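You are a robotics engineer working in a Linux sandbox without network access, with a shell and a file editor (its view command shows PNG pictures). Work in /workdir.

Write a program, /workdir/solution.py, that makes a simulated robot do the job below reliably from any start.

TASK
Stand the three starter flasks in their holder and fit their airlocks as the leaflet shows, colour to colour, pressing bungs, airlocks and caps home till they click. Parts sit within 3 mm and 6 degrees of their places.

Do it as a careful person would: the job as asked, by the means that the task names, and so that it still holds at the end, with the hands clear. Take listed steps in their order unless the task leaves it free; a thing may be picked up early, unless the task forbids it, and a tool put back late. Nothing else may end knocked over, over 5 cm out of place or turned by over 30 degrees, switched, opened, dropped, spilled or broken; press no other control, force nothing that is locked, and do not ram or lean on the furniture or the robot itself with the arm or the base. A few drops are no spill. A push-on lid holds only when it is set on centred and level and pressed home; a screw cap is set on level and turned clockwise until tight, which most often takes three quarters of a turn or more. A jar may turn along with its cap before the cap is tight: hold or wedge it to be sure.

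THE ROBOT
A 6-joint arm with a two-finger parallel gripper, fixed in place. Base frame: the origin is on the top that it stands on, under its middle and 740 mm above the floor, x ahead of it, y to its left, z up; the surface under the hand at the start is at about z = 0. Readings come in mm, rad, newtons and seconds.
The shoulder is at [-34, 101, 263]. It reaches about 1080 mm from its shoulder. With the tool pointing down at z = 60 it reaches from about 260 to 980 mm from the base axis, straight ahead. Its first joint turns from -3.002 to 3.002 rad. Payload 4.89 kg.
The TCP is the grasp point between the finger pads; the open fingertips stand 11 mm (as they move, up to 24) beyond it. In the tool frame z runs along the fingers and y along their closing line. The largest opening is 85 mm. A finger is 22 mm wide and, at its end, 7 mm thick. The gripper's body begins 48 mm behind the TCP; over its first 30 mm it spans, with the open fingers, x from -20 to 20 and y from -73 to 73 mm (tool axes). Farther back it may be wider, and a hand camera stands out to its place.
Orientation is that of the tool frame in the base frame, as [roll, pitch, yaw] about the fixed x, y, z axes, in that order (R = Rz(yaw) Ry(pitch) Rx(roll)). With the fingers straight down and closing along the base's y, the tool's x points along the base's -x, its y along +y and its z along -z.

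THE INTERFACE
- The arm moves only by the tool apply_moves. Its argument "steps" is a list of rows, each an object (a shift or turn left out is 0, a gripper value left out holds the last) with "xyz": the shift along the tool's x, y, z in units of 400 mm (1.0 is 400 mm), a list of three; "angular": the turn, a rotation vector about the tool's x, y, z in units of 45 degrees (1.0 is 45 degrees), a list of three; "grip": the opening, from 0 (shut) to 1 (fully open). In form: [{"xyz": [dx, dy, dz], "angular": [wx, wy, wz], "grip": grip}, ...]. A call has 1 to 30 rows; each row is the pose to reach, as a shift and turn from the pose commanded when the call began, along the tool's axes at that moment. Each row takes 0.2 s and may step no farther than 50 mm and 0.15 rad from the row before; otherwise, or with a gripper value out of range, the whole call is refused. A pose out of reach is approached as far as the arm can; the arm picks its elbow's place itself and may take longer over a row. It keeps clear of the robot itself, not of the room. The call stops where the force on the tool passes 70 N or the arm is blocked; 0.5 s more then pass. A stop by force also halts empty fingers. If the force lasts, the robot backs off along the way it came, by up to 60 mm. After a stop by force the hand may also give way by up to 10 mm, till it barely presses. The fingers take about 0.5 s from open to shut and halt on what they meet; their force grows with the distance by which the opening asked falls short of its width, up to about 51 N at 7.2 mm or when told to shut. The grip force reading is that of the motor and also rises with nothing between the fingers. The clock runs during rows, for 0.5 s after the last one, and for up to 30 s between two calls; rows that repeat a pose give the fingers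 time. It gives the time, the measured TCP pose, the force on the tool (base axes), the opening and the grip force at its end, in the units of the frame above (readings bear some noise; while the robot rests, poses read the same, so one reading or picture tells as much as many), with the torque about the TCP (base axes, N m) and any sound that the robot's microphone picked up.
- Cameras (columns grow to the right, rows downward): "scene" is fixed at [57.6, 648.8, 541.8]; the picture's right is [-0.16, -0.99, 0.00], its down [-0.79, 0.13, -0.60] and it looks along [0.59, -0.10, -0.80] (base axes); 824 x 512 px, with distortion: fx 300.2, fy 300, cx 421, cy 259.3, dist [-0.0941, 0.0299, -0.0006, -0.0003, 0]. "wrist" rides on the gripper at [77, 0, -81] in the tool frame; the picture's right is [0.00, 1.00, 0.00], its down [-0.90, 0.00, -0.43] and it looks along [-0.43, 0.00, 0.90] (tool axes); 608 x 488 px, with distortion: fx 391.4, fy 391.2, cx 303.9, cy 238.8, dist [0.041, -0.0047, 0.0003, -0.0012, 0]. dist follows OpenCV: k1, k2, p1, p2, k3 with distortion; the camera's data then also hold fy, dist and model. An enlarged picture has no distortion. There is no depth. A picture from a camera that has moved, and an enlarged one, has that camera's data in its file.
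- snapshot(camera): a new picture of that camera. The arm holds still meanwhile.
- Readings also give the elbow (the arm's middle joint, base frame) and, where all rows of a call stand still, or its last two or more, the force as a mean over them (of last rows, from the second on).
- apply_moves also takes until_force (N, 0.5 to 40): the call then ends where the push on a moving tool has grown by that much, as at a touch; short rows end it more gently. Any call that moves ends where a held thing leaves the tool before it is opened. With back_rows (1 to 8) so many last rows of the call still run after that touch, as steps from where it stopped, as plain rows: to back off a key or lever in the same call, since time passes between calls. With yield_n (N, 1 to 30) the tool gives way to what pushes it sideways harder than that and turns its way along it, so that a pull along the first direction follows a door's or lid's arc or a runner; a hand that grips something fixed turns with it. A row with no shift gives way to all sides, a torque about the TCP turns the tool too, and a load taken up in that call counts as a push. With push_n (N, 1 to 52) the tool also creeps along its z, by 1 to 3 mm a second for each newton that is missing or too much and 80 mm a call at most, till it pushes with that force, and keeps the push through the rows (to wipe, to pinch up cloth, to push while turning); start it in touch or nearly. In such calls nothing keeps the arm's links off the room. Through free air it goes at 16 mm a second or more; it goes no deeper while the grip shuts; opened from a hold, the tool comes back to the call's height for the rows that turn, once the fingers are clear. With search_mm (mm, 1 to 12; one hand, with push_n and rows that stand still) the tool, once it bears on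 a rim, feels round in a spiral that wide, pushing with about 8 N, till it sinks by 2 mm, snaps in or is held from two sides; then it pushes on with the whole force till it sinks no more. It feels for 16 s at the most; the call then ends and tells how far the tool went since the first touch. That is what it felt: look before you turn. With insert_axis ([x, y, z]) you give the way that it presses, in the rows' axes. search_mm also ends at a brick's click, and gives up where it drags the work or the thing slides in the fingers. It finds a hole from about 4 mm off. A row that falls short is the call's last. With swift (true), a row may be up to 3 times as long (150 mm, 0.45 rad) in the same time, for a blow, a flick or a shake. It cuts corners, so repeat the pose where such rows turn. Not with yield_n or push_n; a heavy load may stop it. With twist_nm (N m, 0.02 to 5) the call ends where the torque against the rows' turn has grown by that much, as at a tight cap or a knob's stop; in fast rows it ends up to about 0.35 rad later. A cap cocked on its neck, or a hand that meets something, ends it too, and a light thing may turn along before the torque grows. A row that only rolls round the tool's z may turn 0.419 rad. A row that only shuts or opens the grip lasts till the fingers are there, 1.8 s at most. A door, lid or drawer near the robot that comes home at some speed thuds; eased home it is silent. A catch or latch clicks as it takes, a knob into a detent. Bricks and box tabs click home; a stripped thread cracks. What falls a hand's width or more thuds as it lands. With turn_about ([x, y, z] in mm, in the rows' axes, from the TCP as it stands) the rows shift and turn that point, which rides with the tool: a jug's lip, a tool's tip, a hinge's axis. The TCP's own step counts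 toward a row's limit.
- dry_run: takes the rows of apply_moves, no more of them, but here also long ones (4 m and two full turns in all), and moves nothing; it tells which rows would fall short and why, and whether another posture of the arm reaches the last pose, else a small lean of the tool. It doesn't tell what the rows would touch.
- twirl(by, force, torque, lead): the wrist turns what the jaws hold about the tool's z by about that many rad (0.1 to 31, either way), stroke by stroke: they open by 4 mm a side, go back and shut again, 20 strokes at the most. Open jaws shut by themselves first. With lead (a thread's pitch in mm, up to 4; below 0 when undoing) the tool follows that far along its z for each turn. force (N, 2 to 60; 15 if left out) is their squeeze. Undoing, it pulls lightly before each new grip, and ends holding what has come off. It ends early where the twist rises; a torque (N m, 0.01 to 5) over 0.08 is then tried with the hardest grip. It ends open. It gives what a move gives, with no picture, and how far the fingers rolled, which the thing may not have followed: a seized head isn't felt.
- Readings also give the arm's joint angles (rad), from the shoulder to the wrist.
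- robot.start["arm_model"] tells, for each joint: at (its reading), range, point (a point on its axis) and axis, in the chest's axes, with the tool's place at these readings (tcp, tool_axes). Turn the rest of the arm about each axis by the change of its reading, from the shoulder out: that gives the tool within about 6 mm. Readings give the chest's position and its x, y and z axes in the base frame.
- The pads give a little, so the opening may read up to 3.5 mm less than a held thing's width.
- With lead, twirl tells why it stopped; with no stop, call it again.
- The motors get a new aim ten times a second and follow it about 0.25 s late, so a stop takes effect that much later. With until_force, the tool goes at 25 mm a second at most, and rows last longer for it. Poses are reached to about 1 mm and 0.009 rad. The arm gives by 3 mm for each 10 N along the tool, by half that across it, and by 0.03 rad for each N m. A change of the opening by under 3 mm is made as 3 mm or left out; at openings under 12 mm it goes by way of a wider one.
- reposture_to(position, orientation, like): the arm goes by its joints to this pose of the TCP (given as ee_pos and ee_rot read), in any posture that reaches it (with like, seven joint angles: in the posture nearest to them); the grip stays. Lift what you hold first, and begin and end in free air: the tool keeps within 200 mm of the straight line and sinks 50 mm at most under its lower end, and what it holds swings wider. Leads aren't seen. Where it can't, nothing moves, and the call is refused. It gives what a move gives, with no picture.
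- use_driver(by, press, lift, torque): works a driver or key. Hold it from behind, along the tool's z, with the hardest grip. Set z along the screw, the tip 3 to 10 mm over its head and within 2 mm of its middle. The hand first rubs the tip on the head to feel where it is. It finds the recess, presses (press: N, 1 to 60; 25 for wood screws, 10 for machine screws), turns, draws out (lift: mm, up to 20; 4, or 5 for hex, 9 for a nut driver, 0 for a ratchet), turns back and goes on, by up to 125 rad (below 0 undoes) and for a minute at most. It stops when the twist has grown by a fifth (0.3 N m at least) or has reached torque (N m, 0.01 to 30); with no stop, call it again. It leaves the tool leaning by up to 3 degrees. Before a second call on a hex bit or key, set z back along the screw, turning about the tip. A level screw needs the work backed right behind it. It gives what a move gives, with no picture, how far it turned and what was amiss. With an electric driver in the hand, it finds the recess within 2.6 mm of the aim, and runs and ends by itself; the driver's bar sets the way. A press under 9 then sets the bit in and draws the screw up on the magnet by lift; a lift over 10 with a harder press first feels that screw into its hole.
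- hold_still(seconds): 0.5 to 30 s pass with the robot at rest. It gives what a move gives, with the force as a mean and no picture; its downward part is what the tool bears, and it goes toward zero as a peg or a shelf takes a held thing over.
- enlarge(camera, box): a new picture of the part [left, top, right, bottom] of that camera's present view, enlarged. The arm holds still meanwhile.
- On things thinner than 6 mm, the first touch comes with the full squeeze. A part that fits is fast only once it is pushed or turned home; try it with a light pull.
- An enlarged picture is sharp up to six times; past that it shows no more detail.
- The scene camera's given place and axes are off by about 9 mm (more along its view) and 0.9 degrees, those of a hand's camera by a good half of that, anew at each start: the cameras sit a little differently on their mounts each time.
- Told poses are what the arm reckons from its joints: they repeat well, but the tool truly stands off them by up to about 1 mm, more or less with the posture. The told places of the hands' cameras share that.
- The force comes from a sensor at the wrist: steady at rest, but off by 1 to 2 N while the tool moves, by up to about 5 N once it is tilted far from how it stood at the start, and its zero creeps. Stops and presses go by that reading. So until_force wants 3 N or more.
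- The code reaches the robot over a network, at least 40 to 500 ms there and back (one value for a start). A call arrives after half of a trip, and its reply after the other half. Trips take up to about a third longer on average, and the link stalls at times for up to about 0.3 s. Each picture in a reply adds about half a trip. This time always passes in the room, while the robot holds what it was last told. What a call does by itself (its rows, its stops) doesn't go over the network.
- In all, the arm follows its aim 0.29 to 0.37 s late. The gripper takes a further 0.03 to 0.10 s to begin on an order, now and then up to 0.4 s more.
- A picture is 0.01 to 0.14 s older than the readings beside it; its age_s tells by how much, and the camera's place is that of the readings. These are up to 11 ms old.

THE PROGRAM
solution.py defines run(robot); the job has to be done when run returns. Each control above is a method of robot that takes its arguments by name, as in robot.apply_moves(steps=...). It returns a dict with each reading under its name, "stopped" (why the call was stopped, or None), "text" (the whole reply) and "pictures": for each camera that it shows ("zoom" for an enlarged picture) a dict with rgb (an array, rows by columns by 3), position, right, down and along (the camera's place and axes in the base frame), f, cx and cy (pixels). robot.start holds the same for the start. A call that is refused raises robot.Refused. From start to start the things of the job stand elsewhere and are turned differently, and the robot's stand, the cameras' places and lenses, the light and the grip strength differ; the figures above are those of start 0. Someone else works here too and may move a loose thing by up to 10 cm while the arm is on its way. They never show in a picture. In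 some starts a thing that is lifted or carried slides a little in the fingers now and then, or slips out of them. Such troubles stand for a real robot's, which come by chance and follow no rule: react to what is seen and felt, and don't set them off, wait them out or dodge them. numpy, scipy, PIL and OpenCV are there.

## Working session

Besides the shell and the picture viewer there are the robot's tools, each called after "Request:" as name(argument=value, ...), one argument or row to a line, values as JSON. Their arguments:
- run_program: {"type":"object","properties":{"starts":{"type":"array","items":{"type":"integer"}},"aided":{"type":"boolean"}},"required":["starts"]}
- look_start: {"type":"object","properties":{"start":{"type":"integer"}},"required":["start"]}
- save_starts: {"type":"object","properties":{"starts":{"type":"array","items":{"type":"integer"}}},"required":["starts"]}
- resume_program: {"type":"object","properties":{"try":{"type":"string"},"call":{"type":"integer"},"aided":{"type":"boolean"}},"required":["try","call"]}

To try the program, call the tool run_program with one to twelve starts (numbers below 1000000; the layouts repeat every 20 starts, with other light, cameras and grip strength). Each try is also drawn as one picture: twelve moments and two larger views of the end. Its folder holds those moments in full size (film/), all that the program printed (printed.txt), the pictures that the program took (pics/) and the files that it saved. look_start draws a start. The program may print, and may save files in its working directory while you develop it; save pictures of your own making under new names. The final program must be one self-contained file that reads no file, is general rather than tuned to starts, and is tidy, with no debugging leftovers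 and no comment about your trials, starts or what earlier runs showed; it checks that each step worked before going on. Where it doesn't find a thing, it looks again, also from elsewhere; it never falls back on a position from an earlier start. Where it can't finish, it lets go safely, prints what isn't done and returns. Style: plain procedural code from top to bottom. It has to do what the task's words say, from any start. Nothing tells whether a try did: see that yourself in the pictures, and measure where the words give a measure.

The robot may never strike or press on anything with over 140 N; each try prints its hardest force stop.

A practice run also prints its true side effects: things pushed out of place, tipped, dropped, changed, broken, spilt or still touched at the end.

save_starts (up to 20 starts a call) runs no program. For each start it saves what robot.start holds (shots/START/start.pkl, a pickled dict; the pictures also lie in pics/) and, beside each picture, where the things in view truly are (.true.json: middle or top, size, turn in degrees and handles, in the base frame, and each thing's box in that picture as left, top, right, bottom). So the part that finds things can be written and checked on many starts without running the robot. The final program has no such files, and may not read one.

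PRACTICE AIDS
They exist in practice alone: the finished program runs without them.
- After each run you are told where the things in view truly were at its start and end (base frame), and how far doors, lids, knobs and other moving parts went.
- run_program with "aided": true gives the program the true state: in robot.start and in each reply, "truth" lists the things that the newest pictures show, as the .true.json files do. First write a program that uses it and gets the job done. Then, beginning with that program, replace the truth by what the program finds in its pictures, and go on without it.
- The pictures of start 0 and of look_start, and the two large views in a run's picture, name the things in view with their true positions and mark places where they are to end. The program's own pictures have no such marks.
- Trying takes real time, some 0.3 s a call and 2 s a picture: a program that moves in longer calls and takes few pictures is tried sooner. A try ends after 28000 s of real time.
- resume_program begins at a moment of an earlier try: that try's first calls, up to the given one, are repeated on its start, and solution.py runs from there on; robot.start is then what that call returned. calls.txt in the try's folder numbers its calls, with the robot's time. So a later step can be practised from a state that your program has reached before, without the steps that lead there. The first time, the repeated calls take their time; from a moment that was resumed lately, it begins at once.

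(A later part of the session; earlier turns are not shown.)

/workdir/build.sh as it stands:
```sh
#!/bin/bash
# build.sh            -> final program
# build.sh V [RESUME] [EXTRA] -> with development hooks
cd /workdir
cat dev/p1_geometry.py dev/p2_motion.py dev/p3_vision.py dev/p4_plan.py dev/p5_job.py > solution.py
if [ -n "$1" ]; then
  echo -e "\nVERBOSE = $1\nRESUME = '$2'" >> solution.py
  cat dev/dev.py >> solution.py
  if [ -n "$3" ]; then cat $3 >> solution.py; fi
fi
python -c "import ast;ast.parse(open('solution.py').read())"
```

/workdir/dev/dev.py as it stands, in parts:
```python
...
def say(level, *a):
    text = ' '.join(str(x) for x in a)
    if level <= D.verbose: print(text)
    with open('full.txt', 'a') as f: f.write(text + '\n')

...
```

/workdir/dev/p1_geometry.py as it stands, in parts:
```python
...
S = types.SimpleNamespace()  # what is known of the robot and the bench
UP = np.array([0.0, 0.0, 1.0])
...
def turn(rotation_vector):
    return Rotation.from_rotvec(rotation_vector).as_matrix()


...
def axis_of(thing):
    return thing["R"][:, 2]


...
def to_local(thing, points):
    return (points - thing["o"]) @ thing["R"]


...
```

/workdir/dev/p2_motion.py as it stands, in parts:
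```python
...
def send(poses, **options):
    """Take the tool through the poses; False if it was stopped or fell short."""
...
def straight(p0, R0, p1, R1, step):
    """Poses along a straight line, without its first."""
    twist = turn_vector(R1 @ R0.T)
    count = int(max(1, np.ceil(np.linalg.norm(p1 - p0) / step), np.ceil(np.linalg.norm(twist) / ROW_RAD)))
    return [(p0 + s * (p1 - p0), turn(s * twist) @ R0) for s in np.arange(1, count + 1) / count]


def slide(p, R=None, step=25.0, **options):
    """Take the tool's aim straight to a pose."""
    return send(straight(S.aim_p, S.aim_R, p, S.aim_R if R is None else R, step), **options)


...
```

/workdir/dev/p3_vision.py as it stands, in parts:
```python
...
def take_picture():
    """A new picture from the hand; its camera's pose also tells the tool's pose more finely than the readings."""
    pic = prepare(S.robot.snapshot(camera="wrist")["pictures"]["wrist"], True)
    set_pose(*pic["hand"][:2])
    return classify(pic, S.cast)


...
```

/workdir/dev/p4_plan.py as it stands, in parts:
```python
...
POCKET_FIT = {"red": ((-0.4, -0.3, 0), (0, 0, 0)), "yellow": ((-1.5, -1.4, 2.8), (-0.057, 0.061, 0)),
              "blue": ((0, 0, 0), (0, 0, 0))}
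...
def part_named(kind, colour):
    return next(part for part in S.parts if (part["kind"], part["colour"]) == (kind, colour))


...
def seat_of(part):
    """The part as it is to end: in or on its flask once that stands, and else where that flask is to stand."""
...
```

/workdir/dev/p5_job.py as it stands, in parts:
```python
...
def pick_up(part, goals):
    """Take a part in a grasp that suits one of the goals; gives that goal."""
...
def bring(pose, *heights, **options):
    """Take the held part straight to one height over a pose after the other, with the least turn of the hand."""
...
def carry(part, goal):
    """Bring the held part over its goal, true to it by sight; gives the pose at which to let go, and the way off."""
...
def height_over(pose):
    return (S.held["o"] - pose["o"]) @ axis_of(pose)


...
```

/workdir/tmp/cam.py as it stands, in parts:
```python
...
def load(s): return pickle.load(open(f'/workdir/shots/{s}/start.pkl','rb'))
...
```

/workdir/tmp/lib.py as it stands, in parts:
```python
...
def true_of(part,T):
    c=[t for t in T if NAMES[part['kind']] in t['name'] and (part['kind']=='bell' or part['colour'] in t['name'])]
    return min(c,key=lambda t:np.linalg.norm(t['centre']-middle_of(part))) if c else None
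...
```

View /workdir/runs/056_start46/film.png

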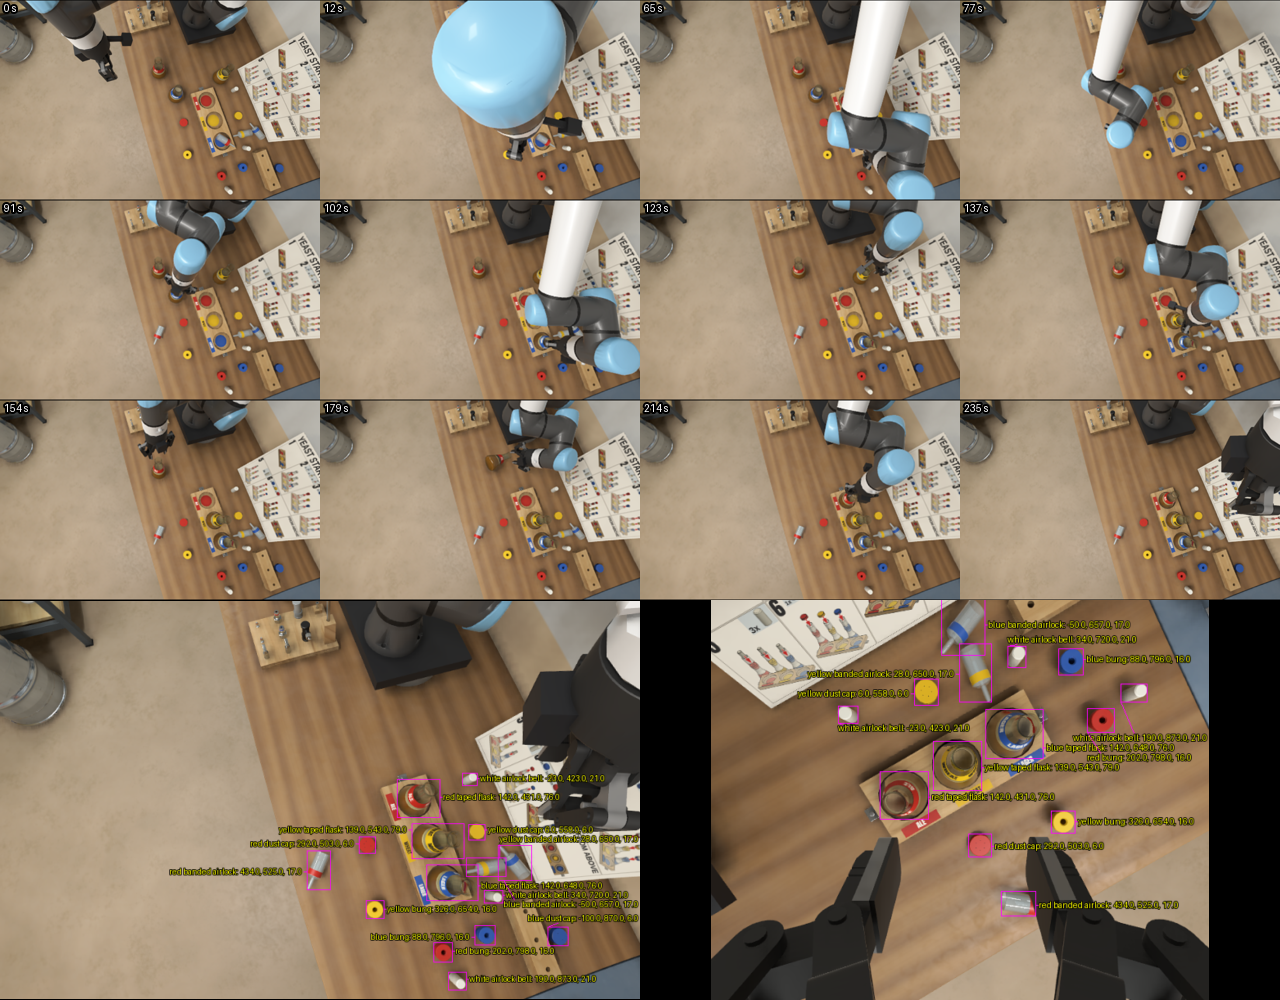

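```bash
cd /workdir; cat tmp/x_press2.py tmp/x_scan.py tmp/x_probe.py; for r in 052 053 054 055; do echo "== $r"; grep -v '^    ' runs/${r}_start48/full.txt | cut -c1-220 | head -70; done
```

```text
def measure(part, tag, rest):
    pics = [take_picture()]
    adjust(pics, [freedom(column('yellow'), part['o'], np.eye(3), (1.5, 1.5, 1), (0.03, 0.03, 0))], (6, 3, 2, 2))
    t = true_of(part)
    H = S.holder
    say(0, tag, 'F', ((S.force - rest) @ H['R']).round(), 'tcp', to_local(H, S.p), 'axis', np.degrees(axis_of(part) @ H['R'])[:2], 'mid', to_local(H, middle_of(part)), 'true', to_local(H, np.array(t['centre'])).round(1), t['tilt'], t['foot_top_z'], t['yaw'], S.reply.get('heard') or '', (S.reply['stopped'] or '')[:30])

def experiment():
    np.set_printoptions(precision=2)
    part = part_named('flask', 'yellow')
    H = S.holder
    narrow = H['R'] @ level(0.77)
    bung = part_named('bung', 'yellow')
    seat = dict(bung, R=np.eye(3), o=on_axis(bung, 32) - 32 * UP - 8 * narrow)
    push = grasps_for(bung, [(32, 0, (0,), 0)])[0]
    spins = np.arange(48) * np.pi / 24
    p, R = hand_pose(seat, push, spins)
    cost = crowding(p + 3 * UP, R, 0, None, [part, bung], 2) + 300 * (1 - abs(R[:, :, 1] @ narrow))
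    i = np.argmin(cost); p, R = p[i], R[i]
    S.opening = 0.0
    travel(p + 30 * UP, R)
    rest = S.force
    measure(part, 'free', rest)
    steer(p - 8 * UP, R, until_force=5)
    for f in (10, 20, 30, 40, 50, 56, 62, 64):
        push_with(f, UP, rest)
        measure(part, f, rest)
    for side in (5, 10, 14):
        v = 62 * UP + side * narrow
        for k in range(2):
            push_with(np.linalg.norm(v), unit(v), rest)
        measure(part, f'side {side}', rest)
    for k in range(2):
        note(S.robot.hold_still(seconds=10))
        measure(part, 'wait', rest)
    for f in (40, 20, 5):
        push_with(f, UP, rest)
        measure(part, f, rest)
    slide(S.p + 20 * UP)
    measure(part, 'free', rest)

def experiment():
    np.set_printoptions(precision=2)
    part = part_named('flask', 'yellow')
    H = S.holder
    HOLDS['flask'] = [(113, 14, (0,), 0)]
    pick_up(part, [seat_of(part)])
    out = []
    for sign in (1, -1):
        POCKET_FIT['yellow'] = ((-0.8 * sign, -0.7 * sign, 2.7), (-0.052 * sign, 0.054 * sign, 0))
        seat, place = carry(part, seat_of(part))
        bring(seat, 21)
        rest = S.force
        for k in range(17):
            bring(seat, 20, -6, until_force=5)
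            push_with(10, axis_of(seat), rest); push_with(18, axis_of(seat), rest)
            h1 = height_over(seat)
            push_with(1, axis_of(seat), rest)
            set_opening(45)
            pics = [take_picture()]
            S.held = None
            adjust(pics, [freedom([part], on_axis(part, 70), np.eye(3), (1.5, 1.5, 0.5), (0.02, 0.02, 0))], (6, 3, 2, 2))
            t = true_of(part)
            a = np.degrees(axis_of(part) @ H['R'])[:2]
            say(0, sign, k, 'yaw %.1f' % ((t['yaw'] - 90) % 22.5), 'h %.2f' % h1, 'axis', a, '%.2f' % np.hypot(*a), 'mid', to_local(H, middle_of(part)), 'true', to_local(H, np.array(t['centre'])).round(1), t['tilt'], t['foot_top_z'])
            part['o'][2] = 6 + 36 * angle_between(axis_of(part), UP)
            set_opening(0)
            S.held = part
            S.grasp.update(o=(part["o"] - S.p) @ S.R, R=S.R.T @ part["R"])
            slide(S.aim_p + 21 * axis_of(seat))
            T = turn(np.radians(1.5 * sign) * axis_of(part))
            slide(part['o'] + T @ (S.aim_p - part['o']), T @ S.aim_R)
            look_at_load(part, seat)
            bring(seat, 21)

def experiment():
    np.set_printoptions(precision=2)
    part = min([p for p in S.parts if p['kind'] == 'bell'], key=lambda p: abs(np.linalg.norm(p['o'][:2]) - 750))
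    HOLDS['bell'] = [(18, 0, (0,), 0)]
    H = S.holder
    pick_up(part, [dict(part, o=to_world(H, (0, 0, 30)))])
    out = []
    for colour in ('yellow', 'red', 'blue'):
        c = to_world(H, (pocket_x(colour), 0, 0))
        goal = dict(part, o=c + 30 * UP, R=np.eye(3), state='loose')
        carry(part, goal)
        S.way_out = None
        for z, n in ((8.5, 32), (18.5, 16)) if colour == 'yellow' else ((8.5, 32),):
            bring(dict(goal, o=c + z * UP), 10, 0)
            for a in np.arange(n) * 2 * np.pi / n:
                d = H['R'] @ level(a)
                R = S.aim_R
                slide(S.aim_p + c + z * UP + 25 * d - part['o'])
                rest = S.force
                slide(S.aim_p + 12 * d, step=1.5, until_force=3)
                p = to_local(H, part['o']) - (pocket_x(colour), 0, 0)
                F = (S.force - rest) @ H['R']
                out.append((colour, z, a, *p, *F))
                say(1, colour, z, round(np.degrees(a)), p, 'r %.2f' % (np.hypot(*p[:2]) + 11), F)
        slide(S.aim_p + c + 10 * UP - part['o'])
        slide(S.aim_p + 60 * UP)
    pickle.dump(out, open('probe.pkl', 'wb'))
== 052
  plan bell: lean -0 lowest 18 cost 0+0 open 39.5 away [-0. -0. 70.]
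  look 22: moved 1.1 [bell est [457.95 625.2   21.  ] tilt 0.0 err [0.95 0.2  0.  ] true tilt 0 z [0.0, 42.0]]
  load 28: shift [-0.63 -0.03 -0.2 ] turn [-0.14  0.01  0.  ] [bell est [242.81 539.21  97.09] tilt 0.1 err [0.81 0.21 0.09] true tilt 0 z [76.0, 119.0]]
yellow 8.5 0 [33.52 -0.12  8.5 ] r 44.52 [-1.1 -0.4  0.1]
yellow 8.5 11 [33.33  6.54  8.4 ] r 44.97 [-1.1 -0.3 -1.1]
yellow 8.5 22 [31.44 12.84  8.4 ] r 44.96 [-1.3 -0.3 -0.3]
yellow 8.5 34 [26.45 17.35  8.5 ] r 42.63 [-1.6 -0.5  0.3]
yellow 8.5 45 [21.25 22.15  8.5 ] r 41.70 [-0.5 -0.7  0.1]
yellow 8.5 56 [16.76 26.16  8.4 ] r 42.07 [-0.3 -1.7  0.2]
yellow 8.5 68 [12.66 29.76  8.7 ] r 43.35 [-1.2 -1.2  0. ]
yellow 8.5 79 [ 7.26 34.73  8.3 ] r 46.48 [-0.5 -1.5  0.1]
yellow 8.5 90 [-0.04 34.74  9.  ] r 45.74 [ 0.2 -1.3 -0.4]
yellow 8.5 101 [-7.04 34.55  8.4 ] r 46.26 [-0.2 -1.3  0.3]
yellow 8.5 112 [-12.89  32.49   8.7 ] r 45.96 [ 0.1 -1.   0.3]
yellow 8.5 124 [-17.9  26.7   8.2] r 43.14 [ 0.6 -1.2 -0.1]
yellow 8.5 135 [-22.35  22.01   9.3 ] r 42.37 [ 0.2 -0.7 -0.2]
yellow 8.5 146 [-26.71  17.41   8.6 ] r 42.89 [ 0.8 -0.9  0.3]
yellow 8.5 158 [-30.87  12.46   7.8 ] r 44.29 [ 0.1  0.1 -0.2]
yellow 8.5 169 [-33.67   7.36   8.8 ] r 45.46 [ 1.6 -0.6  0.6]
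yellow 8.5 180 [-33.88   0.16   8.6 ] r 44.88 [ 1.2 -0.4  0.3]
yellow 8.5 191 [-33.69  -6.64   8.8 ] r 45.33 [1.2 0.4 0.3]
yellow 8.5 202 [-28.99 -11.85   8.4 ] r 42.32 [ 0.6  0.7 -0. ]
yellow 8.5 214 [-24.9  -17.06   8.3 ] r 41.18 [1.4 0.7 0.3]
yellow 8.5 225 [-21.4  -21.26   8.9 ] r 41.17 [1.7 0.6 0.5]
yellow 8.5 236 [-17.11 -26.07   7.5 ] r 42.18 [1.2 0.6 0.5]
yellow 8.5 247 [-12.72 -31.72   8.6 ] r 45.18 [0.8 0.4 0.5]
yellow 8.5 259 [ -7.42 -32.68   8.7 ] r 44.51 [0.6 1.2 0.2]
yellow 8.5 270 [ -0.12 -32.69   8.8 ] r 43.69 [ 0.7  1.1 -0.1]
yellow 8.5 281 [  6.78 -32.7    8.4 ] r 44.39 [-0.2  1.4  0.2]
yellow 8.5 292 [ 14.18 -32.81   7.7 ] r 46.74 [ 0.3  1.  -0. ]
yellow 8.5 304 [ 17.41 -27.     8.5 ] r 43.12 [-1.  1. -0.]
yellow 8.5 315 [ 21.71 -21.61   9.  ] r 41.63 [-1.1  1.2 -0.7]
yellow 8.5 326 [ 25.82 -16.71   8.7 ] r 41.76 [-0.9  1.3 -0.7]
yellow 8.5 338 [ 29.53 -12.32   8.4 ] r 42.99 [-0.6  0.6  0.2]
yellow 8.5 349 [33.43 -6.62  8.7 ] r 45.08 [-1.   0.   0.1]
yellow 18.5 0 [33.54 -0.22 19.3 ] r 44.54 [-1.1 -0.3 -0.1]
yellow 18.5 22 [31.45 12.89 18.1 ] r 44.99 [-0.1 -0.2 -0.5]
yellow 18.5 45 [21.26 22.21 18.9 ] r 41.74 [-0.3 -1.   0. ]
yellow 18.5 68 [12.37 30.02 17.9 ] r 43.47 [-0.6 -1.4  0.3]
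yellow 18.5 90 [ 0.73 34.86 18.9 ] r 45.87 [ 0.3 -0.6 -0.4]
yellow 18.5 112 [-13.15  31.62  18.5 ] r 45.25 [ 0.4 -0.8  0.2]
yellow 18.5 135 [-22.07  21.98  18.6 ] r 42.15 [ 0.6 -1.1 -0.3]
yellow 18.5 158 [-31.86  12.45  19.  ] r 45.21 [-0.2 -0.9  0.5]
yellow 18.5 180 [-33.79   0.79  18.2 ] r 44.80 [ 1.5 -0.7  0.2]
yellow 18.5 202 [-29.11 -12.02  18.5 ] r 42.49 [0.8 1.1 0.2]
yellow 18.5 225 [-21.02 -21.63  18.2 ] r 41.16 [1.1 0.8 0.5]
yellow 18.5 247 [-13.03 -31.34  17.9 ] r 44.94 [ 2.   1.1 -0.4]
yellow 18.5 270 [ -0.31 -32.85  18.7 ] r 43.85 [0.1 1.3 0.3]
yellow 18.5 292 [ 14.01 -32.76  18.7 ] r 46.63 [ 0.1  0.1 -0.1]
yellow 18.5 315 [ 21.93 -22.37  18.3 ] r 42.32 [-1.5  0.1 -0.2]
yellow 18.5 338 [ 30.44 -12.48  18.4 ] r 43.90 [-0.8  1.1 -0.5]
  load 130: shift [ 0.08 -0.09 -0.08] turn [-0.17 -0.    0.  ] [bell est [242.91 432.63  97.15] tilt 0.5 err [-0.09  0.63  0.15] true tilt 0 z [76.0, 118.0]]
red 8.5 0 [33.49 -0.32  8.29] r 44.49 [-0.2 -0.5  0. ]
red 8.5 11 [33.7   7.28  8.89] r 45.48 [-0.6  0.1 -0.4]
red 8.5 22 [31.3  12.24  8.89] r 44.60 [-1.6 -0.9  0.5]
red 8.5 34 [27.2  17.85  7.59] r 43.53 [-1.1 -0.4  0.1]
red 8.5 45 [23.01 23.45  8.69] r 43.85 [-1.  -1.3  0.6]
red 8.5 56 [18.74 29.04  8.69] r 45.56 [-0.6 -0.8  0.1]
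red 8.5 68 [14.24 33.64  8.49] r 47.53 [ 0.3 -0.2  0.2]
red 8.5 79 [ 7.15 34.32  8.48] r 46.06 [ 0.8 -1.4  0.4]
red 8.5 90 [ 0.   34.46  8.48] r 45.46 [-0.2 -2.  -0.3]
red 8.5 101 [-7.   34.37  8.18] r 46.07 [-0.3 -1.3 -0.6]
red 8.5 112 [-13.94  33.99   8.69] r 47.74 [ 1.2 -2.7 -0.3]
red 8.5 124 [-18.29  27.92   8.88] r 44.38 [ 0.7 -0.5  0.9]
red 8.5 135 [-22.68  22.95   8.49] r 43.27 [ 1.9 -1.2 -0.4]
red 8.5 146 [-27.28  17.49   8.28] r 43.40 [ 1.  -1.2 -0.7]
red 8.5 158 [-31.21  12.71   8.98] r 44.69 [ 0.7 -1.  -0.1]
red 8.5 169 [-33.81   6.67   8.48] r 45.46 [1.1 0.3 0.2]
red 8.5 180 [-33.9    0.39   8.08] r 44.90 [ 1.  -0.4 -0.3]
red 8.5 191 [-33.81  -7.31   8.28] r 45.59 [ 1.7 -0.  -0.1]
== 053
free F [0. 0. 0.] tcp [  6.18   8.09 201.14] axis [3.37 3.02] mid [ 2.79  3.47 79.17] true [ 2.5  3.5 78. ] 5 [5.0, 152.0] -53.0  
10 F [-2. -0.  9.] tcp [  7.01   6.66 172.59] axis [3.57 2.85] mid [ 2.97  3.23 79.37] true [ 3.5  3.5 78. ] 5 [5.0, 152.0] -53.0  
20 F [-2. -1. 16.] tcp [  7.2    6.14 172.54] axis [3.66 2.76] mid [ 3.14  3.04 79.65] true [ 3.5  2.5 78. ] 4 [5.0, 152.0] -53.0  
30 F [-6. -4. 29.] tcp [  6.66   3.73 171.6 ] axis [3.93 2.36] mid [ 3.58  2.49 79.58] true [ 3.5  2.5 78. ] 4 [5.0, 152.0] -53.0  
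40 F [-8. -6. 37.] tcp [  5.18   2.36 171.06] axis [4.08 2.26] mid [ 3.73  2.6  79.33] true [ 3.5  2.5 78. ] 4 [5.0, 152.0] -53.0  
50 F [-11.  -7.  49.] tcp [  4.29   0.51 170.58] axis [4.31 2.09] mid [ 3.93  2.18 79.07] true [ 3.5  1.5 78. ] 4 [5.0, 152.0] -53.0  
56 F [-1. -1.  3.] tcp [  1.05   3.16 152.61] axis [3.23 2.65] mid [ 3.9   2.35 78.59] true [ 6.5  7.5 81. ] 10 [3.0, 158.0] -54.0  stopped in row 1: the held thi
62 F [-2.  2. 16.] tcp [  1.95   3.07 134.52] axis [2.9  3.97] mid [ 4.54  3.74 78.15] true [ 7.5  8.5 81. ] 11 [3.0, 159.0] -57.0  
64 F [-10.   1.  55.] tcp [  2.68   1.56 131.51] axis [6.77 5.44] mid [ 8.21  7.04 78.25] true [ 7.5  7.5 81. ] 11 [3.0, 159.0] -58.0  
side 6 F [-2. -0. 59.] tcp [ -0.3   -0.04 131.25] axis [7.79 5.66] mid [ 6.19  6.38 79.16] true [ 5.5  6.5 81. ] 10 [3.0, 158.0] -58.0  
side 12 F [-3. -1. 60.] tcp [ -3.9   -3.97 130.26] axis [6.35 4.77] mid [ 3.91  4.52 79.56] true [ 3.5  4.5 80. ] 7 [4.0, 155.0] -58.0  
side 18 F [10.  9. 60.] tcp [ -6.4   -5.97 129.93] axis [5.01 4.2 ] mid [ 2.6   3.52 79.58] true [ 2.5  3.5 79. ] 6 [4.0, 154.0] -57.0  
wait F [ 9.  9. 60.] tcp [ -6.43  -6.03 129.94] axis [5.05 4.11] mid [ 2.7   3.46 79.31] true [ 2.5  3.5 79. ] 6 [4.0, 154.0] -57.0  
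wait F [ 9.  9. 60.] tcp [ -6.46  -6.07 129.95] axis [4.99 4.1 ] mid [ 2.75  3.43 79.19] true [ 2.5  3.5 79. ] 6 [4.0, 154.0] -57.0  
40 F [ 7.  4. 44.] tcp [ -6.71  -5.89 130.1 ] axis [4.86 4.14] mid [ 2.68  3.69 79.34] true [ 2.5  3.5 79. ] 6 [4.0, 154.0] -57.0  
20 F [ 8. -0. 22.] tcp [ -7.55  -5.38 130.4 ] axis [4.58 4.47] mid [ 2.36  4.04 79.18] true [ 2.5  3.5 79. ] 6 [4.0, 154.0] -58.0  
5 F [ 4. -3.  8.] tcp [ -7.72  -5.35 130.68] axis [4.49 4.49] mid [ 2.32  4.03 79.3 ] true [ 2.5  3.5 79. ] 6 [4.0, 154.0] -58.0  
free F [-1.  0. -3.] tcp [ -8.49  -5.13 148.59] axis [3.78 3.83] mid [ 1.37  2.61 79.46] true [-4.5 -2.5 98. ] 14 [17.0, 178.0] -60.0  
== 054
free F [0. 0. 0.] tcp [  2.58   1.39 212.28] axis [3.22 2.88] mid [ 3.51  2.61 79.14] true [ 3.5  2.5 78. ] 4 [5.0, 152.0] -53.0  
10 F [-1.  0.  8.] tcp [  3.13   0.06 184.87] axis [3.2  2.74] mid [ 3.72  2.56 78.79] true [ 3.5  2.5 78. ] 4 [5.0, 151.0] -53.0  
20 F [-1.  0. 19.] tcp [  2.99   0.11 184.84] axis [3.24 2.73] mid [ 3.69  2.55 78.6 ] true [ 3.5  2.5 78. ] 4 [5.0, 151.0] -53.0  
30 F [-3.  3. 28.] tcp [  3.22  -0.06 184.81] axis [3.32 2.65] mid [ 3.83  2.52 78.56] true [ 3.5  2.5 78. ] 4 [5.0, 152.0] -54.0  
40 F [-5.  2. 40.] tcp [  3.4   -0.27 184.76] axis [3.42 2.56] mid [ 3.83  2.38 78.53] true [ 3.5  2.5 78. ] 4 [5.0, 152.0] -54.0  
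50 F [-1.  2. 48.] tcp [  3.5   -0.49 184.82] axis [3.45 2.52] mid [ 4.05  2.17 78.55] true [ 3.5  2.5 78. ] 4 [5.0, 152.0] -54.0  
56 F [-2.  2. 55.] tcp [  3.4   -0.51 184.73] axis [3.39 2.52] mid [ 3.98  2.17 78.58] true [ 3.5  2.5 78. ] 4 [5.0, 152.0] -54.0  
62 F [-3.  1. 62.] tcp [  3.42  -0.12 184.52] axis [3.42 2.55] mid [ 3.93  2.45 78.35] true [ 3.5  2.5 78. ] 4 [5.0, 152.0] -54.0  
64 F [-4.  1. 64.] tcp [  3.38  -0.16 184.52] axis [3.41 2.57] mid [ 3.91  2.37 78.36] true [ 3.5  2.5 78. ] 4 [5.0, 152.0] -54.0  
side 5 F [ 2.  4. 61.] tcp [  2.03   1.   184.69] axis [3.03 3.02] mid [ 3.36  2.92 78.47] true [ 3.5  2.5 78. ] 4 [5.0, 152.0] -54.0  
side 10 F [ 4.  7. 62.] tcp [  1.92   0.84 184.7 ] axis [2.95 3.07] mid [ 3.37  2.77 78.54] true [ 3.5  2.5 78. ] 4 [5.0, 152.0] -54.0  
side 14 F [10. 11. 61.] tcp [  1.77   1.01 184.74] axis [3.01 3.08] mid [ 3.41  2.98 78.43] true [ 3.5  2.5 78. ] 4 [5.0, 152.0] -54.0  
wait F [ 9. 11. 62.] tcp [  1.61   1.24 184.74] axis [2.93 3.2 ] mid [ 3.37  3.05 78.41] true [ 3.5  2.5 78. ] 4 [5.0, 152.0] -54.0  
wait F [ 9. 12. 62.] tcp [  1.61   1.24 184.74] axis [2.88 3.19] mid [ 3.39  3.08 78.5 ] true [ 3.5  2.5 78. ] 4 [5.0, 152.0] -54.0  
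40 F [ 7.  3. 41.] tcp [  0.92   1.9  184.66] axis [2.6  3.45] mid [ 2.93  3.25 78.51] true [ 2.5  3.5 78. ] 4 [5.0, 152.0] -54.0  
20 F [ 5. -0. 21.] tcp [  0.13   3.04 184.81] axis [2.33 3.82] mid [ 2.54  3.77 78.58] true [ 2.5  3.5 78. ] 5 [4.0, 153.0] -54.0  
5 F [ 3. -0.  8.] tcp [ -0.14   3.49 185.15] axis [2.12 4.06] mid [ 2.51  3.9  78.82] true [ 2.5  3.5 79. ] 5 [4.0, 153.0] -54.0  
free F [-0.  0. -0.] tcp [ -1.38   3.82 204.29] axis [2.92 3.16] mid [ 3.27  2.97 78.86] true [ 3.5  2.5 78. ] 4 [5.0, 152.0] -54.0  
== 055
  plan yellow flask: lean -0 lowest 113 cost 0+6 open 53.0 away [-0. -0. 70.]
  look 43: moved 0.8 [yellow flask est [366.22 503.65  70.  ] tilt 0.0 err [ 0.22  0.65 -0.  ] true tilt 0 z [0.0, 140.0]]
  load 49: shift [ 0.15 -0.03 -1.09] turn [-0.01  0.14  0.  ] [yellow flask est [236.23 546.88 125.4 ] tilt 4.0 err [0.23 0.88 0.4 ] true tilt 4 z [51.0, 198.0]]
1 0 yaw 11.5 h 0.59 axis [2.97 2.9 ] 4.15 mid [ 3.33  2.86 78.07] true [ 2.5  3.5 79. ] 5 [5.0, 152.0]
  load 60: shift [ 0.47 -0.5  -0.5 ] turn [-0.01 -0.11  0.  ] [yellow flask est [237.83 545.18  99.44] tilt 4.2 err [-0.17  0.18 -0.56] true tilt 5 z [26.0, 174.0]]
1 1 yaw 13.5 h 0.25 axis [2.88 2.81] 4.02 mid [ 3.34  2.92 78.08] true [ 2.5  3.5 78. ] 5 [5.0, 152.0]
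  load 71: shift [ 0.14 -0.16 -0.39] turn [-0.11 -0.14  0.  ] [yellow flask est [238.37 544.36  99.01] tilt 4.3 err [0.37 0.36 0.01] true tilt 5 z [25.0, 173.0]]
1 2 yaw 14.5 h 0.26 axis [2.74 3.  ] 4.06 mid [ 3.3   3.07 77.88] true [ 2.5  3.5 78. ] 5 [5.0, 152.0]
  load 82: shift [ 0.25 -0.6  -0.45] turn [ 0.07 -0.24  0.  ] [yellow flask est [237.49 544.47  99.62] tilt 4.5 err [-0.51  0.47  0.62] true tilt 5 z [25.0, 174.0]]
1 3 yaw 15.5 h 0.47 axis [2.73 3.36] 4.33 mid [ 3.31  3.26 78.64] true [ 2.5  3.5 78. ] 5 [5.0, 152.0]
  load 93: shift [-0.25  0.34 -0.88] turn [ 0.04  0.01 -0.  ] [yellow flask est [238.55 544.4   98.23] tilt 4.6 err [-0.45  0.4   0.23] true tilt 5 z [24.0, 172.0]]
1 4 yaw 17.5 h 0.95 axis [3.19 2.78] 4.24 mid [ 3.51  2.69 78.41] true [ 3.5  2.5 79. ] 5 [5.0, 152.0]
  load 104: shift [ 0.01 -0.   -0.61] turn [ 0.04 -0.02  0.  ] [yellow flask est [238.69 544.47 100.29] tilt 4.3 err [-0.31  0.47  0.29] true tilt 5 z [27.0, 173.0]]
1 5 yaw 18.5 h 0.49 axis [2.85 3.17] 4.26 mid [ 3.35  3.12 78.23] true [ 2.5  3.5 79. ] 5 [5.0, 152.0]
  load 115: shift [-0.02  0.07 -0.87] turn [ 0.   -0.03 -0.01] [yellow flask est [238.05 544.3  100.14] tilt 4.0 err [0.05 0.3  0.14] true tilt 4 z [26.0, 173.0]]
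1 6 yaw 19.5 h 0.68 axis [3.12 2.95] 4.29 mid [ 3.26  2.74 78.32] true [ 2.5  2.5 79. ] 5 [5.0, 152.0]
  load 126: shift [ 0.35 -0.24 -0.71] turn [-0.05 -0.19  0.  ] [yellow flask est [237.94 544.9   99.61] tilt 4.5 err [-0.06  0.9   0.61] true tilt 5 z [26.0, 173.0]]
1 7 yaw 21.5 h 1.21 axis [3.02 3.13] 4.35 mid [ 3.18  2.87 78.83] true [ 2.5  2.5 79. ] 5 [6.0, 153.0]
  load 137: shift [ 0.    0.07 -1.01] turn [ 0.06 -0.11 -0.  ] [yellow flask est [238.82 544.55 100.23] tilt 4.5 err [-0.18  0.55  0.23] true tilt 5 z [27.0, 174.0]]
1 8 yaw 0.0 h 1.06 axis [3.14 3.5 ] 4.70 mid [ 3.11  3.2  79.61] true [ 2.5  3.5 80. ] 5 [6.0, 153.0]
  load 148: shift [-0.42  0.22 -1.46] turn [-0.   -0.07  0.  ] [yellow flask est [237.43 543.31  99.81] tilt 5.1 err [-0.57  0.31 -0.19] true tilt 6 z [25.0, 174.0]]
1 9 yaw 1.0 h 1.67 axis [2.92 3.16] 4.30 mid [ 2.9   2.7  79.71] true [ 2.5  2.5 80. ] 5 [6.0, 153.0]
  load 159: shift [-0.32 -0.19 -1.88] turn [0.01 0.01 0.  ] [yellow flask est [238.83 543.69 100.82] tilt 4.4 err [-0.17  0.69  0.82] true tilt 5 z [27.0, 174.0]]
1 10 yaw 3.0 h 1.57 axis [3.23 3.37] 4.67 mid [ 3.23  2.83 79.6 ] true [ 2.5  2.5 80. ] 5 [6.0, 153.0]
  load 170: shift [ 0.15 -0.08 -1.5 ] turn [0.05 0.   0.01] [yellow flask est [238.07 544.07  99.58] tilt 4.7 err [0.07 0.07 0.58] true tilt 5 z [26.0, 173.0]]
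1 11 yaw 4.0 h 1.47 axis [3.17 3.11] 4.44 mid [ 3.02  2.71 79.85] true [ 2.5  2.5 79. ] 5 [6.0, 153.0]
  load 181: shift [-0.05 -0.08 -1.37] turn [0.03 0.02 0.01] [yellow flask est [238.7  543.45  98.69] tilt 4.7 err [-0.3   0.45 -0.31] true tilt 5 z [25.0, 173.0]]
1 12 yaw 6.0 h 0.91 axis [3.17 3.4 ] 4.65 mid [ 2.88  3.19 78.8 ] true [ 2.5  3.5 79. ] 5 [6.0, 153.0]
  load 192: shift [ 0.1  -0.08 -1.16] turn [ 0.   -0.07  0.  ] [yellow flask est [237.72 544.48 100.54] tilt 4.7 err [-0.28  0.48  0.54] true tilt 5 z [27.0, 174.0]]
1 13 yaw 7.0 h 0.78 axis [3.18 2.86] 4.27 mid [ 2.85  2.75 78.38] true [ 2.5  2.5 79. ] 5 [5.0, 153.0]
  load 203: shift [ 0.13  0.13 -0.98] turn [-0.04 -0.08  0.  ] [yellow flask est [238.43 544.93  99.71] tilt 4.3 err [ 0.43  0.93 -0.29] true tilt 5 z [26.0, 173.0]]
1 14 yaw 9.0 h 0.71 axis [3.45 2.86] 4.49 mid [ 3.21  3.14 78.79] true [ 2.5  2.5 79. ] 5 [5.0, 153.0]
  load 214: shift [-0.35  0.2  -0.72] turn [-0.01 -0.04  0.01] [yellow flask est [238.42 544.31  97.71] tilt 4.6 err [0.42 0.31 0.71] true tilt 5 z [23.0, 172.0]]
1 15 yaw 10.0 h 0.52 axis [3.17 2.94] 4.32 mid [ 3.32  3.04 78.73] true [ 2.5  2.5 79. ] 5 [5.0, 153.0]
  load 225: shift [ 0.55 -0.27 -0.44] turn [-0.09 -0.19 -0.  ] [yellow flask est [238.06 543.39  99.44] tilt 4.5 err [ 0.06  0.39 -0.56] true tilt 5 z [25.0, 174.0]]
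1 16 yaw 11.0 h 0.17 axis [3.12 2.95] 4.30 mid [ 3.37  2.87 78.51] true [ 2.5  3.5 79. ] 5 [5.0, 152.0]
  load 236: shift [ 0.27 -0.11 -0.52] turn [-0.06 -0.12 -0.  ] [yellow flask est [238.14 543.79  98.13] tilt 4.1 err [0.14 0.79 0.13] true tilt 4 z [24.0, 172.0]]
  load 239: shift [ 0.09 -0.05  0.07] turn [-0.06 -0.12  0.  ] [yellow flask est [248.7  535.09 124.46] tilt 4.1 err [0.7  0.09 0.46] true tilt 4 z [51.0, 198.0]]
-1 0 yaw 11.0 h 2.23 axis [-3.6  -4.81] 6.01 mid [-3.16 -4.42 80.32] true [-3.5 -4.5 79. ] 6 [5.0, 153.0]
  load 250: shift [ 0.04  0.28 -0.71] turn [-0.05  0.09  0.  ] [yellow flask est [247.78 535.65 100.58] tilt 6.0 err [-0.22 -0.35  0.58] true tilt 6 z [26.0, 174.0]]
-1 1 yaw 9.0 h 2.75 axis [-3.2  -5.95] 6.76 mid [-2.01 -5.16 80.53] true [-2.5 -5.5 80. ] 7 [4.0, 155.0]
  load 261: shift [ 0.57 -1.08  0.35] turn [ 0.05 -0.24 -0.01] [yellow flask est [247.17 535.71  99.81] tilt 6.9 err [ 0.17 -0.29 -0.19] true tilt 7 z [25.0, 175.0]]
-1 2 yaw 5.0 h 2.09 axis [-6.35 -4.18] 7.61 mid [-5.28 -3.13 79.72] true [-5.5 -2.5 80. ] 8 [3.0, 156.0]
  load 272: shift [ 1.76  1.49 -2.58] turn [-0.21 -1.28  0.01] [yellow flask est [246.36 535.45 103.23] tilt 6.8 err [-0.64  0.45  2.23] true tilt 5 z [27.0, 174.0]]
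-1 3 yaw 3.0 h 5.60 axis [-1.38 -3.57] 3.83 mid [-1.04 -2.14 83.7 ] true [-1.5 -2.5 82. ] 4 [8.0, 156.0]
  load 283: shift [-0.82  0.05 -4.18] turn [ 0.13  0.28 -0.01] [yellow flask est [246.78 537.12 102.39] tilt 3.9 err [-0.22  0.12  0.39] true tilt 4 z [28.0, 176.0]]
-1 4 yaw 1.0 h 3.02 axis [-4.23 -4.54] 6.21 mid [-3.73 -4.28 81.01] true [-3.5 -4.5 80. ] 7 [5.0, 155.0]
  load 294: shift [ 0.12  1.07 -1.46] turn [ 0.04  0.08 -0.01] [yellow flask est [247.38 535.84 101.45] tilt 6.0 err [ 0.38 -0.16  0.45] true tilt 6 z [26.0, 176.0]]
-1 5 yaw 20.5 h 3.64 axis [-3.69 -5.14] 6.33 mid [-2.89 -4.61 80.63] true [-3.5 -4.5 79. ] 7 [4.0, 155.0]
  load 305: shift [-0.42  0.05 -0.82] turn [-0.07  0.08  0.01] [yellow flask est [248.19 537.34 101.04] tilt 6.5 err [0.19 0.34 1.04] true tilt 7 z [25.0, 176.0]]
-1 6 yaw 18.5 h 3.08 axis [-4.3 -4.3] 6.08 mid [-3.04 -3.8  80.98] true [-3.5 -4.5 79. ] 6 [4.0, 154.0]
  load 316: shift [-3.5   0.06 -0.14] turn [-0.1   1.94  0.05] [yellow flask est [248.83 535.2  100.41] tilt 7.8 err [-0.17  0.2   0.41] true tilt 8 z [24.0, 176.0]]
-1 7 yaw 1.0 h 2.31 axis [-4.04 -4.41] 5.98 mid [-3.34 -3.68 80.7 ] true [-3.5 -3.5 80. ] 6 [6.0, 154.0]
  load 327: shift [-2.32 -0.08 15.51] turn [-0.12  2.81  0.02] [yellow flask est [249.87 535.73  85.73] tilt 8.9 err [-1.13  0.73  4.73] true tilt 11 z [3.0, 160.0]]
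-1 8 yaw 18.5 h -12.46 axis [-0.46 -2.01] 2.06 mid [-4.22  0.29 66.87] true [-3.5 -4.5 79. ] 6 [4.0, 154.0]
  load 338: shift [3.93 1.96 7.71] turn [-0.74 -0.47  0.15] [yellow flask est [241.88 538.3   89.24] tilt 1.7 err [-5.12  1.3  10.24] true tilt 6 z [4.0, 154.0]]
-1 9 yaw 15.5 h -12.93 axis [-2.68 -2.55] 3.70 mid [-5.8  -0.92 66.09] true [-3.5 -3.5 79. ] 6 [5.0, 154.0]
  load 349: shift [ 1.66  5.29 10.08] turn [-1.75  0.52  0.36] [yellow flask est [245.57 539.81  88.15] tilt 5.2 err [-3.43  0.81  8.15] true tilt 8 z [3.0, 157.0]]
-1 10 yaw 14.5 h -13.29 axis [-2.4  -3.74] 4.44 mid [-5.04 -1.08 65.56] true [-3.5 -3.5 79. ] 6 [4.0, 154.0]
  load 360: shift [ 2.28  4.95 10.46] turn [-1.55  0.03  0.36] [yellow flask est [245.75 539.73  88.55] tilt 4.8 err [-3.25  0.73  8.55] true tilt 8 z [2.0, 158.0]]
-1 11 yaw 15.5 h -13.13 axis [-2.57 -2.77] 3.78 mid [-4.58 -1.85 66.27] true [  6.5 -11.5  82. ] 12 [2.0, 161.0]
  load 371: shift [5.   4.65 6.36] turn [-1.26 -0.09  0.37] [yellow flask est [244.39 541.1   90.87] tilt 4.4 err [-4.61  1.1  10.87] true tilt 8 z [2.0, 158.0]]
-1 12 yaw 17.5 h -12.53 axis [-3.18 -3.15] 4.47 mid [-2.45 -0.67 66.46] true [ 12.4 -15.5  83. ] 18 [3.0, 163.0]
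  load 382: shift [ 2.1   0.99 -5.1 ] turn [-0.19 10.91  0.11] [yellow flask est [231.76 542.52 105.4 ] tilt 15.0 err [-18.24  -1.48  24.4 ] true tilt 10 z [3.0, 159.0]]
-1 13 yaw 17.5 h -9.59 axis [-3.24 -2.67] 4.20 mid [-3.03 -0.79 70.48] true [ 26.4 -20.5  83. ] 31 [-3.0, 169.0]
  load 393: shift [ 1.34  1.25 -4.34] turn [-0.41  0.25  0.19] [yellow flask est [241.4  539.55 101.36] tilt 4.9 err [-7.6  -5.45 20.36] true tilt 12 z [4.0, 159.0]]
-1 14 yaw 16.5 h 20.51 axis [-3.2  -3.04] 4.42 mid [-3.51 -2.22 98.34] true [ 17.5 -13.5  83. ] 23 [0.0, 167.0]
  load 404: shift [-0.48 -0.34  0.88] turn [ 0.09 -0.02 -0.05] [yellow flask est [245.83 535.4   98.29] tilt 4.4 err [-3.17 -8.6  17.29] true tilt 11 z [4.0, 159.0]]
-1 15 yaw 15.5 h -1.02 axis [-2.47 -1.96] 3.16 mid [-4.66  2.33 76.98] true [ 17.5 -14.5  83. ] 23 [0.0, 167.0]
  load 415: shift [ 0.2   2.01 -4.99] turn [-0.75  0.14  0.38] [yellow flask est [240.71 538.91 103.03] tilt 3.7 err [-8.29 -5.09 22.03] true tilt 11 z [4.0, 158.0]]
```

```bash
cd /workdir; cat > tmp/t42.py <<'E'
exec(open('/workdir/tmp/lib.py').read())
import glob
out=[]
for run in sorted(os.listdir('runs')):
    if not run[:3] in ('039','043','051','056'): continue
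    prev=None
    for f in sorted(glob.glob(f'runs/{run}/log/p*.pkl'))[8:26]:
        raw,st,T=pickle.load(open(f,'rb'))
        if st['held'] is not None and st['held']['kind']=='flask' and prev is not None:
            vars(S).update(st); t=true_of(S.held,T)
            if t is None: continue
            hy=np.degrees(np.arctan2(S.R[1,1],S.R[0,1]))
            t0=true_of(S.held,prev[1]); R0=prev[0]['R']
            hy0=np.degrees(np.arctan2(R0[1,1],R0[0,1]))
            if t0: out.append((t0['yaw']-hy0,t['yaw']-hy))
            prev=None
        elif st['held'] is None: prev=(st,T)
out=np.array(out)
d=(out[:,1]-out[:,0]+180)%360-180
print(len(out)); print(np.sort(d).round(1))
for n in (4,6,8,10,12,14,16,18,20,24,32): print(n,[abs(np.mean(np.exp(1j*n*np.radians(out[:,k])))).round(2) for k in (0,1)], np.degrees(np.angle(np.mean(np.exp(1j*n*np.radians(out[:,1]))))/n).round(1))
E
python tmp/t42.py
```

```text
78
[-4.5 -3.  -1.  -1.  -0.8 -0.8 -0.8 -0.7 -0.7 -0.6 -0.5 -0.5 -0.4 -0.4 -0.4 -0.4 -0.3 -0.3 -0.3 -0.3 -0.2 -0.2 -0.1 -0.1 -0.1 -0.1 -0.  -0.  -0.  -0.  -0.  -0.  -0.   0.   0.   0.   0.   0.1  0.1
  0.1  0.1  0.1  0.2  0.2  0.3  0.3  0.3  0.3  0.4  0.4  0.4  0.4  0.5  0.5  0.5  0.5  0.5  0.5  0.5  0.6  0.6  0.6  0.6  0.6  0.7  0.7  0.7  0.7  0.7  0.8  0.8  0.9  0.9  1.   1.1  1.2  1.2  1.3]
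4 [np.float64(0.13), np.float64(0.13)] -32.1
6 [np.float64(0.31), np.float64(0.3)] 4.5
8 [np.float64(0.06), np.float64(0.07)] -2.5
10 [np.float64(0.08), np.float64(0.1)] -10.4
12 [np.float64(0.12), np.float64(0.09)] 0.2
14 [np.float64(0.19), np.float64(0.21)] -0.0
16 [np.float64(0.09), np.float64(0.1)] -10.5
18 [np.float64(0.1), np.float64(0.09)] -2.4
20 [np.float64(0.05), np.float64(0.03)] 2.7
24 [np.float64(0.08), np.float64(0.06)] 4.1
32 [np.float64(0.13), np.float64(0.14)] 0.8
```

```bash
cd /workdir; cat > tmp/x_scan2.py <<'E'

def experiment():
    np.set_printoptions(precision=2)
    part = part_named('flask', 'yellow')
    H = S.holder
    pick_up(part, [seat_of(part)])
    n = np.array([0.707, 0.707, 0])
    for tilt, shift, depth, mode in ((4.3, 1.0, 4, 'free'), (2.5, 2.5, 2, 'free'), (0, 0, 0, 'free'), (2.5, 2.5, 2, 'touch'), (2.5, 1.0, 2, 'free'), (3.2, 4, 3, 'free'), (0, 0, 0, 'touch')):
        POCKET_FIT['yellow'] = (-shift * n + 2.6 * UP, np.radians(tilt) * np.cross(UP, n))
        seat, place = carry(part, seat_of(part))
        bring(seat, 21)
        bring(seat, 14)
        rest = S.force
        axis, pivot, p, R = axis_of(seat), S.held['o'], S.aim_p, S.aim_R
        yaw0 = true_of(part)['yaw']; R0 = S.R
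        take_picture(); yaw0 = true_of(part)['yaw']
        row = []
        for spin in np.radians(np.arange(-11, 12, 2.0)):
            twist = turn(spin * axis)
            turned, lifted = pivot + twist @ (p - pivot), S.aim_p + (p - S.aim_p) @ axis * axis
            poses = [(lifted, S.aim_R)] * 2 + straight(lifted, S.aim_R, turned, twist @ R, 20)
            if mode == 'free':
                send(poses + [(turned + (h - 14) * axis, twist @ R) for h in (14, 7, 2, -depth, -depth)])
            else:
                send(poses)
                slide(turned - 20 * axis, until_force=4)
            o = to_local(H, part['o'])
            row.append(((yaw0 + np.degrees(spin) - 90) % 22.5, height_over(seat), (S.force - rest) @ axis, o @ n, np.degrees(axis_of(part) @ H['R'] @ n)))
        slide(S.aim_p + 25 * axis)
        take_picture()
        row = np.array(row)
        c = np.linalg.lstsq(np.c_[np.ones(12), np.cos(16 * np.radians(row[:, 0])), np.sin(16 * np.radians(row[:, 0]))], row[:, 1], rcond=None)
        say(0, tilt, shift, depth, mode, 'slip', true_of(part)['yaw'] - yaw0 - 11, 'amp %.2f best %.1f rms %.2f' % (np.hypot(*c[0][1:]), np.degrees(np.arctan2(-c[0][2], -c[0][1])) / 16 % 22.5, np.sqrt(c[1][0] / 9)))
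        for r in row.T: say(0, '   ', r.round(1))
E
./build.sh 0 /workdir/runs/051_start48/log/c0041.pkl tmp/x_scan2.py
```

```text
(no output)
```

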